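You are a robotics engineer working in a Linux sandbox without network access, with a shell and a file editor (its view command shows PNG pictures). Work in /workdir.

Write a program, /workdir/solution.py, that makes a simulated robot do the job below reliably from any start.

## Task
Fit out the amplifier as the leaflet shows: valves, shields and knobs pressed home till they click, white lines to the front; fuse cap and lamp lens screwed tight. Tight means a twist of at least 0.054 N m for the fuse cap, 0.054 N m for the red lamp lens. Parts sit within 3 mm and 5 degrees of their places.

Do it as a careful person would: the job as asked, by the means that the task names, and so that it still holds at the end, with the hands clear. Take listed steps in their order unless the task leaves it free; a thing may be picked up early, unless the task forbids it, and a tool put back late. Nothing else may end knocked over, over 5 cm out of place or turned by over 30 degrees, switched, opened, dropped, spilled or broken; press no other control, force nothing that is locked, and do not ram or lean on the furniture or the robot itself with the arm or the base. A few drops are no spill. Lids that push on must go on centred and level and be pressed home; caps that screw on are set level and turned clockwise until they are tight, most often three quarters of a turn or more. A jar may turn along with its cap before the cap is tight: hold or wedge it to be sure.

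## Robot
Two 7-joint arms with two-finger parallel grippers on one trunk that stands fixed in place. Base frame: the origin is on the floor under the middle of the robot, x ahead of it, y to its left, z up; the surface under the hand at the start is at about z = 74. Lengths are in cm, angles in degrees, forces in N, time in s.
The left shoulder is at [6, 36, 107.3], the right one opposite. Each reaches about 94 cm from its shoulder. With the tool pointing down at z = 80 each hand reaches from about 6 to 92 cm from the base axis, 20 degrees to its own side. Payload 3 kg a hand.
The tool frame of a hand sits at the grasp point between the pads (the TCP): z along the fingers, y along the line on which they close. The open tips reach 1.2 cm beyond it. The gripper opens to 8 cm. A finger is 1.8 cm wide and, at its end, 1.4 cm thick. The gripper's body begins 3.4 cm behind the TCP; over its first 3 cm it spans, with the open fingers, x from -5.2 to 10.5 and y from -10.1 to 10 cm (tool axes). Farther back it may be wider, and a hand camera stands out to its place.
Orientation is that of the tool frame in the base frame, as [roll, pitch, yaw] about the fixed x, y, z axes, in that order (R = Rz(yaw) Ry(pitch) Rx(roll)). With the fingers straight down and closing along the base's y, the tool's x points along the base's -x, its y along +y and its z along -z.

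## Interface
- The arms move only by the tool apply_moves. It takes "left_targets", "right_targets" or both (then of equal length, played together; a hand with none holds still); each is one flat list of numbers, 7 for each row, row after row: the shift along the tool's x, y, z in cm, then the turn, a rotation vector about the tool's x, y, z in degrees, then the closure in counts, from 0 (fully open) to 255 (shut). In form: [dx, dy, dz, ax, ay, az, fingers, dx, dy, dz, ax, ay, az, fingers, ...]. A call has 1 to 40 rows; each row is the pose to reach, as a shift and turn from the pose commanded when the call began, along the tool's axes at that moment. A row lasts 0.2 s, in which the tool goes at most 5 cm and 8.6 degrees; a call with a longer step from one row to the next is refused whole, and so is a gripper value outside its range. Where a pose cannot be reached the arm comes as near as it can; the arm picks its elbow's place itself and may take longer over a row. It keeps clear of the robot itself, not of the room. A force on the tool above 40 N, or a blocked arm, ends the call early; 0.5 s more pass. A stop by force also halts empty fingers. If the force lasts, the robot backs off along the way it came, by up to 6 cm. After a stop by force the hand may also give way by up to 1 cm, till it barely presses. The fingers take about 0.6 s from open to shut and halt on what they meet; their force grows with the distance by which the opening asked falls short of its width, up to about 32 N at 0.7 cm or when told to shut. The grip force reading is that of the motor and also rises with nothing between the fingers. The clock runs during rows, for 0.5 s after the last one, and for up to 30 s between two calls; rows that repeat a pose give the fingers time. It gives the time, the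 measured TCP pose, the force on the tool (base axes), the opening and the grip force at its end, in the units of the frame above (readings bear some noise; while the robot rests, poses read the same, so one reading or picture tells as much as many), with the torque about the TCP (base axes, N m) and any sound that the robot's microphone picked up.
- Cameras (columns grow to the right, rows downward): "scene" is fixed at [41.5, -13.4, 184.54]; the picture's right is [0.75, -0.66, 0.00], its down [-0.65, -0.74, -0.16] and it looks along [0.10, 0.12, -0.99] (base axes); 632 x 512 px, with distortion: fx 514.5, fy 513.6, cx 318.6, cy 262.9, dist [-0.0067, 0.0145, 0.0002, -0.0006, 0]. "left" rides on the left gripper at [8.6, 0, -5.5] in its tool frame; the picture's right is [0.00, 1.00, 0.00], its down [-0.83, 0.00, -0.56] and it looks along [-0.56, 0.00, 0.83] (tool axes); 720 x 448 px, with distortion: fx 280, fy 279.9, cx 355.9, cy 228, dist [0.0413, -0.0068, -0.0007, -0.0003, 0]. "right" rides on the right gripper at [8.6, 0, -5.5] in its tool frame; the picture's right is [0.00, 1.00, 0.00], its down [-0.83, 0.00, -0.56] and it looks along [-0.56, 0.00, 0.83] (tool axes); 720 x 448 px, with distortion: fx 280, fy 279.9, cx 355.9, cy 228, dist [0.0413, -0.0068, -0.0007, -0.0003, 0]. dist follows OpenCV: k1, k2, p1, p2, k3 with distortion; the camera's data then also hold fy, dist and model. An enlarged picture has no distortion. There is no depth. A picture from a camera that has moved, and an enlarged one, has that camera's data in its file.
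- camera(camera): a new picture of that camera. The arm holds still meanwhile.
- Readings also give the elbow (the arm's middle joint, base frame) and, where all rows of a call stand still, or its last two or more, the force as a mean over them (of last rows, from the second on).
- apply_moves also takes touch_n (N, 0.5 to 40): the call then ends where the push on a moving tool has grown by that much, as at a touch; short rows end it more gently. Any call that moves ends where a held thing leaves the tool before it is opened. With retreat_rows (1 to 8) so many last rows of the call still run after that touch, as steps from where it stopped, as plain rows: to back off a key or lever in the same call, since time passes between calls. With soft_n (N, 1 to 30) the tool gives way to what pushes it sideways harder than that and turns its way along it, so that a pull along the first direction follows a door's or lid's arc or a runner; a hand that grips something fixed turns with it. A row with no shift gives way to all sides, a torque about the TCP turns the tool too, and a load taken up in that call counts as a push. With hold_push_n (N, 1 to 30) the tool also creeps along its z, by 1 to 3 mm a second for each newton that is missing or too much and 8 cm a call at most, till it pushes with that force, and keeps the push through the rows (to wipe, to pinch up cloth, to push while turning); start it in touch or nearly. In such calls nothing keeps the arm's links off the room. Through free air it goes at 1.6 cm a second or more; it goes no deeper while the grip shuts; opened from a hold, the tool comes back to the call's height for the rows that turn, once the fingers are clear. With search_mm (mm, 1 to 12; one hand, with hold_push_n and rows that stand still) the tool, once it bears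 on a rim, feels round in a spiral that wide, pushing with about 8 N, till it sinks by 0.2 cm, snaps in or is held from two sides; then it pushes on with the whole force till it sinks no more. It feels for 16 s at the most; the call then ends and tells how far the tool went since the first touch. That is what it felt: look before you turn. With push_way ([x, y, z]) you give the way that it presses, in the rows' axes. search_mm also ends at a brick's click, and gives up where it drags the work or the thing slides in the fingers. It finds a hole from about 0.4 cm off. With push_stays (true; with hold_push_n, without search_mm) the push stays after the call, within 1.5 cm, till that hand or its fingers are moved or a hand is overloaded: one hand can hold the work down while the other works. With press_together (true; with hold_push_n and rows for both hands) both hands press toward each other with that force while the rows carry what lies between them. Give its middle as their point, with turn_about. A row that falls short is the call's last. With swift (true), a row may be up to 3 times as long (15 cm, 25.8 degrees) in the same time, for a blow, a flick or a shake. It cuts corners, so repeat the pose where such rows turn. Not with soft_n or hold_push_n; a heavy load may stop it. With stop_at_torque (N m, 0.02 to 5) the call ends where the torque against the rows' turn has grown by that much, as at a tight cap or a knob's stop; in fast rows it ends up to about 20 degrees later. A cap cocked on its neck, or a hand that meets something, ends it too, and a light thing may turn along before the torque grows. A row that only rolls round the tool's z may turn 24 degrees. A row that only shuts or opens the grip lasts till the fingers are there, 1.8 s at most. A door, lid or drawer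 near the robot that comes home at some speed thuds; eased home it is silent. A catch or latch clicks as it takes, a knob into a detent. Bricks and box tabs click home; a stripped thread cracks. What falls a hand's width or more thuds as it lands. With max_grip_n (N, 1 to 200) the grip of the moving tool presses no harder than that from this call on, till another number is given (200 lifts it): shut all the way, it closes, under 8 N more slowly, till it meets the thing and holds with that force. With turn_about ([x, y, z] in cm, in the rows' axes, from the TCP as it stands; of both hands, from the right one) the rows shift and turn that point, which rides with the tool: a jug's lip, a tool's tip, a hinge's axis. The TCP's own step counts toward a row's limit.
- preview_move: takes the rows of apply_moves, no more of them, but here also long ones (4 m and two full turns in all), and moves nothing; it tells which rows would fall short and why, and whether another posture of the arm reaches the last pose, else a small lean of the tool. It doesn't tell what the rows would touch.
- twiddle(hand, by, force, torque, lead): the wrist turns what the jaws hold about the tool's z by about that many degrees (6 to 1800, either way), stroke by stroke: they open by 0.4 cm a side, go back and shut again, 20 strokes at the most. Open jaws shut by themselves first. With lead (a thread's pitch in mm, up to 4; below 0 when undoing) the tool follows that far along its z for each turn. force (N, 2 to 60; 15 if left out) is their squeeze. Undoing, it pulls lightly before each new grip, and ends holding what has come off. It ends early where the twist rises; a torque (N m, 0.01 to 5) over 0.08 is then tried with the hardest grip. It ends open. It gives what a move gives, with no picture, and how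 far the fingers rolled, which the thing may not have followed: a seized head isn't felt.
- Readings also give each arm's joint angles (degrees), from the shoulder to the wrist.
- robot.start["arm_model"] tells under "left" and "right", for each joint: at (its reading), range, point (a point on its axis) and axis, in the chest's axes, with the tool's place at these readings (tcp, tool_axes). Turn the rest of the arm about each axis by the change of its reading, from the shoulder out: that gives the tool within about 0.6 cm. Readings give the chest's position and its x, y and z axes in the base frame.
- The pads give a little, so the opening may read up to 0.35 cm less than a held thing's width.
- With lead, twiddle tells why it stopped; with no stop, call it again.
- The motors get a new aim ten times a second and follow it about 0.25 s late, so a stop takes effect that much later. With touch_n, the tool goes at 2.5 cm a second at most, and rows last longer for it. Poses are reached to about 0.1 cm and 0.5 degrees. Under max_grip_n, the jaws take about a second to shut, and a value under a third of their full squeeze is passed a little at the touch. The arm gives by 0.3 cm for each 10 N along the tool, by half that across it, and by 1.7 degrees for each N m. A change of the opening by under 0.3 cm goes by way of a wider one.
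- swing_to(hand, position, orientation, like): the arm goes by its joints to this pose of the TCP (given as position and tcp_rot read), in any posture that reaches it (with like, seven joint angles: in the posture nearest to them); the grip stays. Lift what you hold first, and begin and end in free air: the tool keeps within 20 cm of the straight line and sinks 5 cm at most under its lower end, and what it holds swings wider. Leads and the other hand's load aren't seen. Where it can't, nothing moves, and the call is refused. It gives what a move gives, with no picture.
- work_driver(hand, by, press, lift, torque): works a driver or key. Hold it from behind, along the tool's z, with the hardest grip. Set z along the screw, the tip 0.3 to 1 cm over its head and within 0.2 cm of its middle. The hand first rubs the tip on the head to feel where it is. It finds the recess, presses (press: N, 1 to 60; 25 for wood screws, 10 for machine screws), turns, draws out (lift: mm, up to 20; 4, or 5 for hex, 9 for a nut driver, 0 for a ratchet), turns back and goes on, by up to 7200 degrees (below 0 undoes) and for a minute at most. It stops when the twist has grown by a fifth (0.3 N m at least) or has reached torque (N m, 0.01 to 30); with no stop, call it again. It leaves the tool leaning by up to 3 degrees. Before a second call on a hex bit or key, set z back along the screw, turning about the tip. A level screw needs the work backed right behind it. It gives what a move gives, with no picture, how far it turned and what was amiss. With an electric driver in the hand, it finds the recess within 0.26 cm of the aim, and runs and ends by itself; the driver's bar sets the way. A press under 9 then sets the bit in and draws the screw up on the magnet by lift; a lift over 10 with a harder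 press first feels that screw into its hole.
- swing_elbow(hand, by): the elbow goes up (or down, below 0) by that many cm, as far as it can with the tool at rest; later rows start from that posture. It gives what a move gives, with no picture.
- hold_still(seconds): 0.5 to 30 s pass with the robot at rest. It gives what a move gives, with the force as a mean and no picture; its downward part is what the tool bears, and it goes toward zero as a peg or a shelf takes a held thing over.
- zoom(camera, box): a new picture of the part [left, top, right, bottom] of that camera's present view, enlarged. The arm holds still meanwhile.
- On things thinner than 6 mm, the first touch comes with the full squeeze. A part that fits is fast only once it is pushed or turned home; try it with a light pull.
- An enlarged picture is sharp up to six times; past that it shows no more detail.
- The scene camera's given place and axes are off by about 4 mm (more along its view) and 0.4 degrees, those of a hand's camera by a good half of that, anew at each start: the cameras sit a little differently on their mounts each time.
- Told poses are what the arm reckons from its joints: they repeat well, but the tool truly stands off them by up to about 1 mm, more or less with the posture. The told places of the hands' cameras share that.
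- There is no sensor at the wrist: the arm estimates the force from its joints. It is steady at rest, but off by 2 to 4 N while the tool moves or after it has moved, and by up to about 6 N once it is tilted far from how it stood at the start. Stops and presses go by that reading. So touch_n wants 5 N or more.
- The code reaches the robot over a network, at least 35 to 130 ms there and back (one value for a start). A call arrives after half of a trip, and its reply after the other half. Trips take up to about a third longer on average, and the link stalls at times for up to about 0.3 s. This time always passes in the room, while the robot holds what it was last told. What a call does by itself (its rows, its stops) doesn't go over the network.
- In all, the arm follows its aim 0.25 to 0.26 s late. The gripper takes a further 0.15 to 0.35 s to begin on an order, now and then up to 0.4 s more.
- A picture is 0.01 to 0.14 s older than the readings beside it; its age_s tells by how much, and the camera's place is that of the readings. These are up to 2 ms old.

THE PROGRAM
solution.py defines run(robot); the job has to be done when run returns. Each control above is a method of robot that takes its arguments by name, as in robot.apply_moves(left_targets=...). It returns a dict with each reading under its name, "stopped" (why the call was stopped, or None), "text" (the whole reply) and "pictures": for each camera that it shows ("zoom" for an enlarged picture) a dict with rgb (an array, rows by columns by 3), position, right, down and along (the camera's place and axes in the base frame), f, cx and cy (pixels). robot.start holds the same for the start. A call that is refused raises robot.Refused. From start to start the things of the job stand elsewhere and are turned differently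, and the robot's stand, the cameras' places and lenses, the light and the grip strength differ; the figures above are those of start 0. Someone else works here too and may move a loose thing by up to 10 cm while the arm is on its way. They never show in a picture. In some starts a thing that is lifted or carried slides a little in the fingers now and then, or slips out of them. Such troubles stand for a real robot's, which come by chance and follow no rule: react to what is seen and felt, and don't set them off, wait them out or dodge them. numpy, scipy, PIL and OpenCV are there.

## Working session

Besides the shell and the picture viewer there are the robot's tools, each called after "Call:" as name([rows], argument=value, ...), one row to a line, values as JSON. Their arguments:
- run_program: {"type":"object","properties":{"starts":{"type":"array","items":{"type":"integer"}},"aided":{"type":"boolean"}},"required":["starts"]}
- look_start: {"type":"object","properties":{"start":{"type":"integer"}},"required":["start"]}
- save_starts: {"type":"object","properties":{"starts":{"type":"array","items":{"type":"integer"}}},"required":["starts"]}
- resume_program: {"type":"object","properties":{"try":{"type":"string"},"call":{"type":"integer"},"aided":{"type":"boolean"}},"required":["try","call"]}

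Start 0 reads:
clock: 0.0
left_position: [64.42, 22.52, 110.23]
left_tcp_rot: [180.0, 0.0, -180.0]
left_ft_force: [0.0, 0.0, 0.0]
left_ft_torque: [0.0, 0.0, 0.0]
left_finger_gap: 8.01
left_grip_force: 0.1
left_joint angles: [7.3, 7.8, 6.0, 103.9, -0.8, 68.3, 13.6]
left_elbow: [18.21, 33.6, 137.5]
right_position: [46.96, -24.6, 101.91]
right_tcp_rot: [180.0, 0.0, -180.0]
right_ft_force: [0.0, 0.0, 0.0]
right_ft_torque: [0.0, 0.0, 0.0]
right_finger_gap: 8.01
right_grip_force: 0.0
right_joint angles: [7.6, -17.5, 7.8, 145.6, 3.0, 51.8, 13.2]
right_elbow: [4.18, -35.1, 139.89]
chest position: [0.01, -0.0, 107.29]
chest axes: [[1.0, 0.0004, 0.0], [-0.0004, 1.0, 0.0], [0.0, 0.0, 1.0]]
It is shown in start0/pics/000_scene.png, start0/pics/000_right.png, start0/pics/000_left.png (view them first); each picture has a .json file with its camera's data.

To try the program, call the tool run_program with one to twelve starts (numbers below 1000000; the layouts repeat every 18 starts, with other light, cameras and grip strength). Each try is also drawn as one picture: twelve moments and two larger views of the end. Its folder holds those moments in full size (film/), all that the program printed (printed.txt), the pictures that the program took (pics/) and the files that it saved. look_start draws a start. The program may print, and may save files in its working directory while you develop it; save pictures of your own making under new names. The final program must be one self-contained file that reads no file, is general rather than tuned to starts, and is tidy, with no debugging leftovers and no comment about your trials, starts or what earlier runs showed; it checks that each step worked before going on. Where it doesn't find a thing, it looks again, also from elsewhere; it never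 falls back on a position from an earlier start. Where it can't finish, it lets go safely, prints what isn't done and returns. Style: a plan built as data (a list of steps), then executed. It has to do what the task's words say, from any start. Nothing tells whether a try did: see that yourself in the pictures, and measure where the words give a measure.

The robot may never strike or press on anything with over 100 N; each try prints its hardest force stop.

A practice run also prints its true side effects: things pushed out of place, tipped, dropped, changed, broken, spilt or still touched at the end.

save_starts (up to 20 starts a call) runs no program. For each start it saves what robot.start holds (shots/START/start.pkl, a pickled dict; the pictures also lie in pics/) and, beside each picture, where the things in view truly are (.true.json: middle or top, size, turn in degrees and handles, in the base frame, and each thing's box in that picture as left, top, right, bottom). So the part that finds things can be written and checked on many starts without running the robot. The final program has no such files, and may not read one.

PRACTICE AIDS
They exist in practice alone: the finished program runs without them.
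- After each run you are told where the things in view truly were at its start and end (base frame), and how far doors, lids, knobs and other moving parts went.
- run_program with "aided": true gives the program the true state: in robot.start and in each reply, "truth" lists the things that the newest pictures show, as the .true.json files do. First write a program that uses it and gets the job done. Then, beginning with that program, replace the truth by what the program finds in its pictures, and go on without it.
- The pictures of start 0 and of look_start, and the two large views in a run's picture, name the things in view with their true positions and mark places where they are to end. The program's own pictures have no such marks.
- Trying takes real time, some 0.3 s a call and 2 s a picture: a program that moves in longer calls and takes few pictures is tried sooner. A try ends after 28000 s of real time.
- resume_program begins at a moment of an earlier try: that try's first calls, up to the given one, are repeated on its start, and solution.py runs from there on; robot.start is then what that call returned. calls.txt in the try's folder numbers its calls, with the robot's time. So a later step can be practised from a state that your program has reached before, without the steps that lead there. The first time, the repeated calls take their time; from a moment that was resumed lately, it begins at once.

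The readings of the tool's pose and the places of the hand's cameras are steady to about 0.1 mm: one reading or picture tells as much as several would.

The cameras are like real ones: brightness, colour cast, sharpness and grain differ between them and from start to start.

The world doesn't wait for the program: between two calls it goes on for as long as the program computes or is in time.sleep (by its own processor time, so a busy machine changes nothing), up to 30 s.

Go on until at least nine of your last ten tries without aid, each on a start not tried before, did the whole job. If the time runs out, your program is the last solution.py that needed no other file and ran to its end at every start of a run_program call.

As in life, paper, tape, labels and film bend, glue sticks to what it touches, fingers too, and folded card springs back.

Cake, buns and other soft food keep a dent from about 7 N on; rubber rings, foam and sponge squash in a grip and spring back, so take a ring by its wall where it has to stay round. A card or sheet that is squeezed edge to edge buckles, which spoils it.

```bash
cd /workdir && ls -laR . | head -50 && cat start0/pics/*.json && nproc && free -g && python3 -V
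```

```text
.:
total 16
drwxr-xr-x  4 agent agent 4096 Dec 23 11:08 .
drwxr-xr-x 22 root  root  4096 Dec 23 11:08 ..
drwxr-xr-x  2 agent agent 4096 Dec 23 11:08 pics
drwxr-xr-x  3 agent agent 4096 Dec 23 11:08 start0

./pics:
total 8
drwxr-xr-x 2 agent agent 4096 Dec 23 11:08 .
drwxr-xr-x 4 agent agent 4096 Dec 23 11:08 ..

./start0:
total 12
drwxr-xr-x 3 agent agent 4096 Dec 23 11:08 .
drwxr-xr-x 4 agent agent 4096 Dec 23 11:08 ..
drwxr-xr-x 2 agent agent 4096 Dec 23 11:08 pics

./start0/pics:
total 1300
drwxr-xr-x 2 agent agent   4096 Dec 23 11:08 .
drwxr-xr-x 3 agent agent   4096 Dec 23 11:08 ..
-rw-r--r-- 1 agent agent    272 Jan  1  1970 000_left.json
-rw-r--r-- 1 agent agent 403451 Jan  1  1970 000_left.png
-rw-r--r-- 1 agent agent    273 Jan  1  1970 000_right.json
-rw-r--r-- 1 agent agent 432028 Jan  1  1970 000_right.png
-rw-r--r-- 1 agent agent    274 Jan  1  1970 000_scene.json
-rw-r--r-- 1 agent agent 469280 Jan  1  1970 000_scene.png
{"position": [55.87, 22.4, 115.7], "right": [-0.0017, 1.0, -0.0008], "down": [0.8268, 0.0018, 0.5625], "along": [0.5625, 0.0003, -0.8268], "f": 280.0, "cx": 355.9, "cy": 228.0, "fy": 279.9, "dist": [0.0413, -0.0068, -0.0007, -0.0003, 0], "model": "radial", "age_s": 0.029}{"position": [38.41, -24.61, 107.39], "right": [-0.0016, 1.0, -0.0003], "down": [0.8272, 0.0015, 0.562], "along": [0.562, 0.0006, -0.8272], "f": 280.0, "cx": 355.9, "cy": 228.0, "fy": 279.9, "dist": [0.0413, -0.0068, -0.0007, -0.0003, 0], "model": "radial", "age_s": 0.046}{"position": [41.5, -13.4, 184.54], "right": [0.7496, -0.6619, 0.0], "down": [-0.6537, -0.7403, -0.1572], "along": [0.1041, 0.1178, -0.9876], "f": 514.5, "cx": 318.6, "cy": 262.9, "fy": 513.6, "dist": [-0.0067, 0.0145, 0.0002, -0.0006, 0], "model": "radial", "age_s": 0.018}2
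               total        used        free      shared  buff/cache   available
Mem:               3           0           3           0           0           3
Swap:              0           0           0
Python 3.13.15
```

View /workdir/start0/pics/000_scene.png

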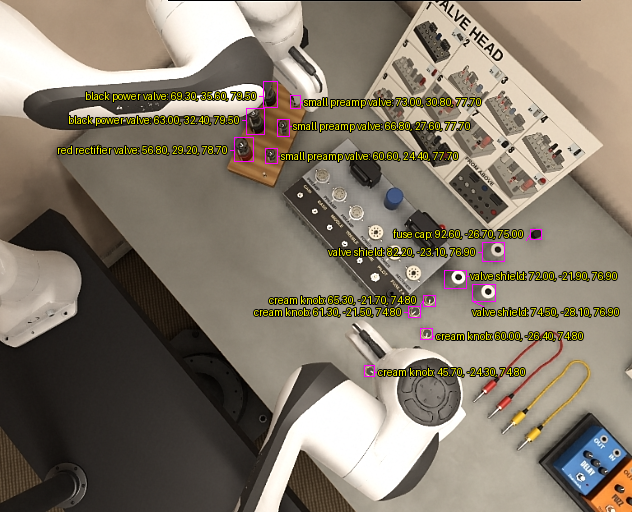

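View /workdir/start0/pics/000_right.png

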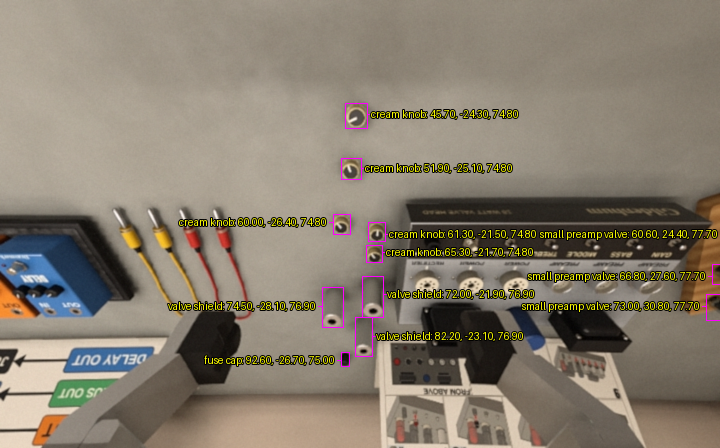

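View /workdir/start0/pics/000_left.png

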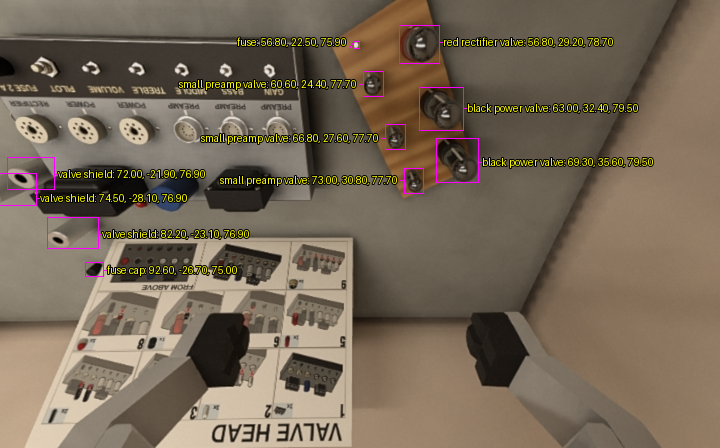

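Call:
save_starts(starts=[0,1,2,3,4,5,6,7,8,9,10,11,12,13,14,15,16,17])

```text
shots/0: start.pkl, pics/000_scene.true.json, pics/000_right.true.json, pics/000_left.true.json
shots/1: start.pkl, pics/000_scene.true.json, pics/000_right.true.json, pics/000_left.true.json
shots/2: start.pkl, pics/000_scene.true.json, pics/000_right.true.json, pics/000_left.true.json
shots/3: start.pkl, pics/000_scene.true.json, pics/000_right.true.json, pics/000_left.true.json
shots/4: start.pkl, pics/000_scene.true.json, pics/000_right.true.json, pics/000_left.true.json
shots/5: start.pkl, pics/000_scene.true.json, pics/000_right.true.json, pics/000_left.true.json
shots/6: start.pkl, pics/000_scene.true.json, pics/000_right.true.json, pics/000_left.true.json
shots/7: start.pkl, pics/000_scene.true.json, pics/000_right.true.json, pics/000_left.true.json
shots/8: start.pkl, pics/000_scene.true.json, pics/000_right.true.json, pics/000_left.true.json
shots/9: start.pkl, pics/000_scene.true.json, pics/000_right.true.json, pics/000_left.true.json
shots/10: start.pkl, pics/000_scene.true.json, pics/000_right.true.json, pics/000_left.true.json
shots/11: start.pkl, pics/000_scene.true.json, pics/000_right.true.json, pics/000_left.true.json
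shots/12: start.pkl, pics/000_scene.true.json, pics/000_right.true.json, pics/000_left.true.json
shots/13: start.pkl, pics/000_scene.true.json, pics/000_right.true.json, pics/000_left.true.json
shots/14: start.pkl, pics/000_scene.true.json, pics/000_right.true.json, pics/000_left.true.json
shots/15: start.pkl, pics/000_scene.true.json, pics/000_right.true.json, pics/000_left.true.json
shots/16: start.pkl, pics/000_scene.true.json, pics/000_right.true.json, pics/000_left.true.json
shots/17: start.pkl, pics/000_scene.true.json, pics/000_right.true.json, pics/000_left.true.json
```

```bash
cd /workdir && ls shots/0 shots/0/pics && cat shots/0/pics/000_scene.true.json && echo && cat shots/0/pics/000_left.true.json && python3 -c "
import pickle
s=pickle.load(open('shots/0/start.pkl','rb'))
for k,v in s.items():
    if k!='pictures': print(k,repr(v))
for k,v in s['pictures'].items():
    print(k,{a:(b if a!='rgb' else b.shape) for a,b in v.items()})
"; pip list 2>/dev/null
```

```text
shots/0:
pics
start.pkl

shots/0/pics:
000_left.json
000_left.png
000_left.true.json
000_right.json
000_right.png
000_right.true.json
000_scene.json
000_scene.png
000_scene.true.json
{"time_s": 0.0, "things": [{"name": "fuse", "centre": [56.8, 22.5, 75.9], "size": [0.6, 0.6, 3.2], "yaw": -63.0, "tilt": 0, "foot_top_z": [74.3, 77.5]}, {"name": "small preamp valve", "centre": [60.6, 24.4, 77.7], "size": [2.1, 2.1, 5.3], "yaw": -63.0, "tilt": 0, "foot_top_z": [75.1, 80.4], "box": [265, 148, 277, 163]}, {"name": "valve shield", "centre": [82.2, -23.1, 76.9], "size": [2.9, 2.9, 5.8], "yaw": -94.0, "tilt": 0, "foot_top_z": [74.0, 79.8], "box": [482, 242, 504, 261]}, {"name": "small preamp valve", "centre": [66.8, 27.6, 77.7], "size": [2.1, 2.1, 5.3], "yaw": -63.0, "tilt": 0, "foot_top_z": [75.1, 80.4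], "box": [277, 119, 289, 136]}, {"name": "valve shield", "centre": [72.0, -21.9, 76.9], "size": [2.9, 2.9, 5.8], "yaw": -81.0, "tilt": 0, "foot_top_z": [74.0, 79.8], "box": [444, 270, 466, 288]}, {"name": "small preamp valve", "centre": [73.0, 30.8, 77.7], "size": [2.1, 2.1, 5.3], "yaw": -63.0, "tilt": 0, "foot_top_z": [75.1, 80.4], "box": [290, 95, 300, 108]}, {"name": "valve shield", "centre": [74.5, -28.1, 76.9], "size": [2.9, 2.9, 5.8], "yaw": -112.0, "tilt": 0, "foot_top_z": [74.0, 79.8], "box": [472, 284, 495, 301]}, {"name": "black power valve", "centre": [63.0, 32.4, 79.5], "size": [3.3, 3.3, 10.2], "yaw": -63.0, "tilt": 0, "foot_top_z": [74.4, 84.6], "box": [246, 108, 264, 134]}, {"name": "black power valve", "centre": [69.3, 35.6, 79.5], "size": [3.3, 3.3, 10.2], "yaw": -63.0, "tilt": 0, "foot_top_z": [74.4, 84.6], "box": [263, 81, 277, 107]}, {"name": "red rectifier valve", "centre": [56.8, 29.2, 78.7], "size": [3.3, 3.3, 8.6], "yaw": -63.0, "tilt": 0, "foot_top_z": [74.4, 83.0], "box": [234, 137, 253, 161]}, {"name": "cream knob", "centre": [61.3, -21.5, 74.8], "size": [2.0, 2.0, 1.6], "yaw": -93.0, "tilt": 0, "foot_top_z": [74.0, 75.6], "box": [408, 306, 420, 317]}, {"name": "cream knob", "centre": [45.7, -24.3, 74.8], "size": [2.0, 2.0, 1.6], "yaw": 25.0, "tilt": 0, "foot_top_z": [74.0, 75.6], "box": [364, 365, 374, 376]}, {"name": "cream knob", "centre": [51.9, -25.1, 74.8], "size": [2.0, 2.0, 1.6], "yaw": -71.0, "tilt": 0, "foot_top_z": [74.0, 75.6]}, {"name": "cream knob", "centre": [60.0, -26.4, 74.8], "size": [2.0, 2.0, 1.6], "yaw": -57.0, "tilt": 0, "foot_top_z": [74.0, 75.6], "box": [420, 328, 432, 339]}, {"name": "cream knob", "centre": [65.3, -21.7, 74.8], "size": [2.0, 2.0, 1.6], "yaw": -58.0, "tilt": 0, "foot_top_z": [74.0, 75.6], "box": [423, 295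, 435, 306]}, {"name": "fuse cap", "centre": [92.6, -26.7, 75.0], "size": [1.8, 1.8, 2.0], "yaw": -88.0, "tilt": 0, "foot_top_z": [74.0, 76.0], "box": [530, 229, 541, 239]}]}
{"time_s": 0.0, "things": [{"name": "fuse", "centre": [56.8, 22.5, 75.9], "size": [0.6, 0.6, 3.2], "yaw": -63.0, "tilt": 0, "foot_top_z": [74.3, 77.5], "box": [353, 41, 359, 48]}, {"name": "small preamp valve", "centre": [60.6, 24.4, 77.7], "size": [2.1, 2.1, 5.3], "yaw": -63.0, "tilt": 0, "foot_top_z": [75.1, 80.4], "box": [363, 71, 383, 96]}, {"name": "valve shield", "centre": [82.2, -23.1, 76.9], "size": [2.9, 2.9, 5.8], "yaw": -94.0, "tilt": 0, "foot_top_z": [74.0, 79.8], "box": [47, 217, 98, 248]}, {"name": "small preamp valve", "centre": [66.8, 27.6, 77.7], "size": [2.1, 2.1, 5.3], "yaw": -63.0, "tilt": 0, "foot_top_z": [75.1, 80.4], "box": [385, 124, 405, 149]}, {"name": "valve shield", "centre": [72.0, -21.9, 76.9], "size": [2.9, 2.9, 5.8], "yaw": -81.0, "tilt": 0, "foot_top_z": [74.0, 79.8], "box": [7, 157, 54, 189]}, {"name": "small preamp valve", "centre": [73.0, 30.8, 77.7], "size": [2.1, 2.1, 5.3], "yaw": -63.0, "tilt": 0, "foot_top_z": [75.1, 80.4], "box": [404, 168, 423, 193]}, {"name": "valve shield", "centre": [74.5, -28.1, 76.9], "size": [2.9, 2.9, 5.8], "yaw": -112.0, "tilt": 0, "foot_top_z": [74.0, 79.8], "box": [-19, 173, 36, 205]}, {"name": "black power valve", "centre": [63.0, 32.4, 79.5], "size": [3.3, 3.3, 10.2], "yaw": -63.0, "tilt": 0, "foot_top_z": [74.4, 84.6], "box": [419, 87, 463, 130]}, {"name": "black power valve", "centre": [69.3, 35.6, 79.5], "size": [3.3, 3.3, 10.2], "yaw": -63.0, "tilt": 0, "foot_top_z": [74.4, 84.6], "box": [436, 138, 478, 182]}, {"name": "red rectifier valve", "centre": [56.8, 29.2, 78.7], "size": [3.3, 3.3, 8.6], "yaw": -63.0, "tilt": 0, "foot_top_z":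 [74.4, 83.0], "box": [399, 25, 439, 63]}, {"name": "cream knob", "centre": [61.3, -21.5, 74.8], "size": [2.0, 2.0, 1.6], "yaw": -93.0, "tilt": 0, "foot_top_z": [74.0, 75.6]}, {"name": "cream knob", "centre": [45.7, -24.3, 74.8], "size": [2.0, 2.0, 1.6], "yaw": 25.0, "tilt": 0, "foot_top_z": [74.0, 75.6]}, {"name": "cream knob", "centre": [51.9, -25.1, 74.8], "size": [2.0, 2.0, 1.6], "yaw": -71.0, "tilt": 0, "foot_top_z": [74.0, 75.6]}, {"name": "cream knob", "centre": [60.0, -26.4, 74.8], "size": [2.0, 2.0, 1.6], "yaw": -57.0, "tilt": 0, "foot_top_z": [74.0, 75.6]}, {"name": "cream knob", "centre": [65.3, -21.7, 74.8], "size": [2.0, 2.0, 1.6], "yaw": -58.0, "tilt": 0, "foot_top_z": [74.0, 75.6]}, {"name": "fuse cap", "centre": [92.6, -26.7, 75.0], "size": [1.8, 1.8, 2.0], "yaw": -88.0, "tilt": 0, "foot_top_z": [74.0, 76.0], "box": [85, 262, 103, 276]}]}stopped None
text 'clock: 0.0\nleft_position: [64.42, 22.52, 110.23]\nleft_tcp_rot: [180.0, 0.0, -180.0]\nleft_ft_force: [0.0, 0.0, 0.0]\nleft_ft_torque: [0.0, 0.0, 0.0]\nleft_finger_gap: 8.01\nleft_grip_force: 0.1\nleft_joint angles: [7.3, 7.8, 6.0, 103.9, -0.8, 68.3, 13.6]\nleft_elbow: [18.21, 33.6, 137.5]\nright_position: [46.96, -24.6, 101.91]\nright_tcp_rot: [180.0, 0.0, -180.0]\nright_ft_force: [0.0, 0.0, 0.0]\nright_ft_torque: [0.0, 0.0, 0.0]\nright_finger_gap: 8.01\nright_grip_force: 0.0\nright_joint angles: [7.6, -17.5, 7.8, 145.6, 3.0, 51.8, 13.2]\nright_elbow: [4.18, -35.1, 139.89]\nchest position: [0.01, -0.0, 107.29]\nchest axes: [[1.0, 0.0004, 0.0], [-0.0004, 1.0, 0.0], [0.0, 0.0, 1.0]]'
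clock 0.0
left_position [64.42, 22.52, 110.23]
left_tcp_rot [180.0, 0.0, -180.0]
left_ft_force [0.0, 0.0, 0.0]
left_ft_torque [0.0, 0.0, 0.0]
left_finger_gap 8.01
left_grip_force 0.1
left_joint angles [7.3, 7.8, 6.0, 103.9, -0.8, 68.3, 13.6]
left_elbow [18.21, 33.6, 137.5]
right_position [46.96, -24.6, 101.91]
right_tcp_rot [180.0, 0.0, -180.0]
right_ft_force [0.0, 0.0, 0.0]
right_ft_torque [0.0, 0.0, 0.0]
right_finger_gap 8.01
right_grip_force 0.0
right_joint angles [7.6, -17.5, 7.8, 145.6, 3.0, 51.8, 13.2]
right_elbow [4.18, -35.1, 139.89]
chest position [0.01, -0.0, 107.29]
chest axes [[1.0, 0.0004, 0.0], [-0.0004, 1.0, 0.0], [0.0, 0.0, 1.0]]
arm_model {'left': {'at': [7.34, 7.84, 5.99, 103.94, -0.84, 68.27, 13.6], 'range': [[-164.0, 164.0], [-99.0, 99.0], [-164.0, 164.0], [6.0, 174.0], [-164.0, 164.0], [-33.0, 179.0], [-209.0, 119.0]], 'point': [[6.0, 36.0, 0.0], [6.0, 36.0, 0.0], [10.27, 35.45, 31.3], [18.22, 33.56, 30.19], [55.89, 24.58, 23.63], [55.89, 24.58, 23.63], [64.45, 22.5, 12.93]], 'axis': [[0.0, 0.0, -1.0], [0.1277, 0.9918, 0.0], [-0.1352, 0.0174, -0.9907], [0.2296, 0.9732, -0.0142], [-0.9029, 0.2184, 0.3703], [0.2349, 0.972, -0.0006], [0.0002, 0.0005, 1.0]], 'slides': [False, False, False, False, False, False, False], 'tcp': [64.44, 22.5, 2.93], 'tool_axes': [[-1.0, -0.0002, 0.0002], [-0.0002, 1.0, -0.0005], [-0.0002, -0.0005, -1.0]]}, 'right': {'at': [7.63, -17.51, 7.78, 145.59, 2.99, 51.84, 13.21], 'range': [[-164.0, 164.0], [-99.0, 99.0], [-164.0, 164.0], [6.0, 174.0], [-164.0, 164.0], [-33.0, 179.0], [-209.0, 119.0]], 'point': [[6.0, -36.0, 0.0], [6.0, -36.0, 0.0], [-3.42, -37.26, 30.14], [4.15, -35.12, 32.6], [38.4, -26.64, 15.33], [38.4, -26.64, 15.33], [46.96, -24.63, 4.62]], 'axis': [[0.0, 0.0, 1.0], [-0.1328, 0.9911, 0.0], [-0.2982, -0.04, 0.9537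], [-0.2596, 0.9649, -0.0407], [0.7651, 0.1797, -0.6183], [-0.2285, 0.9735, 0.0002], [-0.0006, 0.0001, -1.0]], 'slides': [False, False, False, False, False, False, False], 'tcp': [46.95, -24.62, -5.38], 'tool_axes': [[-1.0, -0.0001, 0.0006], [-0.0001, 1.0, 0.0001], [-0.0006, 0.0001, -1.0]]}}
scene {'position': array([ 41.5 , -13.4 , 184.54]), 'right': array([ 0.7496, -0.6619,  0.    ]), 'down': array([-0.6537, -0.7403, -0.1572]), 'along': array([ 0.1041,  0.1178, -0.9876]), 'f': 514.5, 'cx': 318.6, 'cy': 262.9, 'fy': 513.6, 'dist': array([-0.0067,  0.0145,  0.0002, -0.0006,  0.    ]), 'model': 'radial', 'age_s': 0.018, 'rgb': (512, 632, 3)}
right {'position': array([ 38.41, -24.61, 107.39]), 'right': array([-1.6e-03,  1.0e+00, -3.0e-04]), 'down': array([0.8272, 0.0015, 0.562 ]), 'along': array([ 5.620e-01,  6.000e-04, -8.272e-01]), 'f': 280.0, 'cx': 355.9, 'cy': 228.0, 'fy': 279.9, 'dist': array([ 0.0413, -0.0068, -0.0007, -0.0003,  0.    ]), 'model': 'radial', 'age_s': 0.046, 'rgb': (448, 720, 3)}
left {'position': array([ 55.87,  22.4 , 115.7 ]), 'right': array([-1.7e-03,  1.0e+00, -8.0e-04]), 'down': array([0.8268, 0.0018, 0.5625]), 'along': array([ 5.625e-01,  3.000e-04, -8.268e-01]), 'f': 280.0, 'cx': 355.9, 'cy': 228.0, 'fy': 279.9, 'dist': array([ 0.0413, -0.0068, -0.0007, -0.0003,  0.    ]), 'model': 'radial', 'age_s': 0.029, 'rgb': (448, 720, 3)}
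```

```bash
cd /workdir && mkdir -p v && python3 -c "
from PIL import Image
for g in range(3):
    im=Image.new('RGB',(632*3,512*2))
    for i in range(6):
        im.paste(Image.open(f'shots/{g*6+i}/pics/000_scene.png'),((i%3)*632,(i//3)*512))
    im.save(f'v/scenes{g}.png')
"
```

```text
(no output)
```

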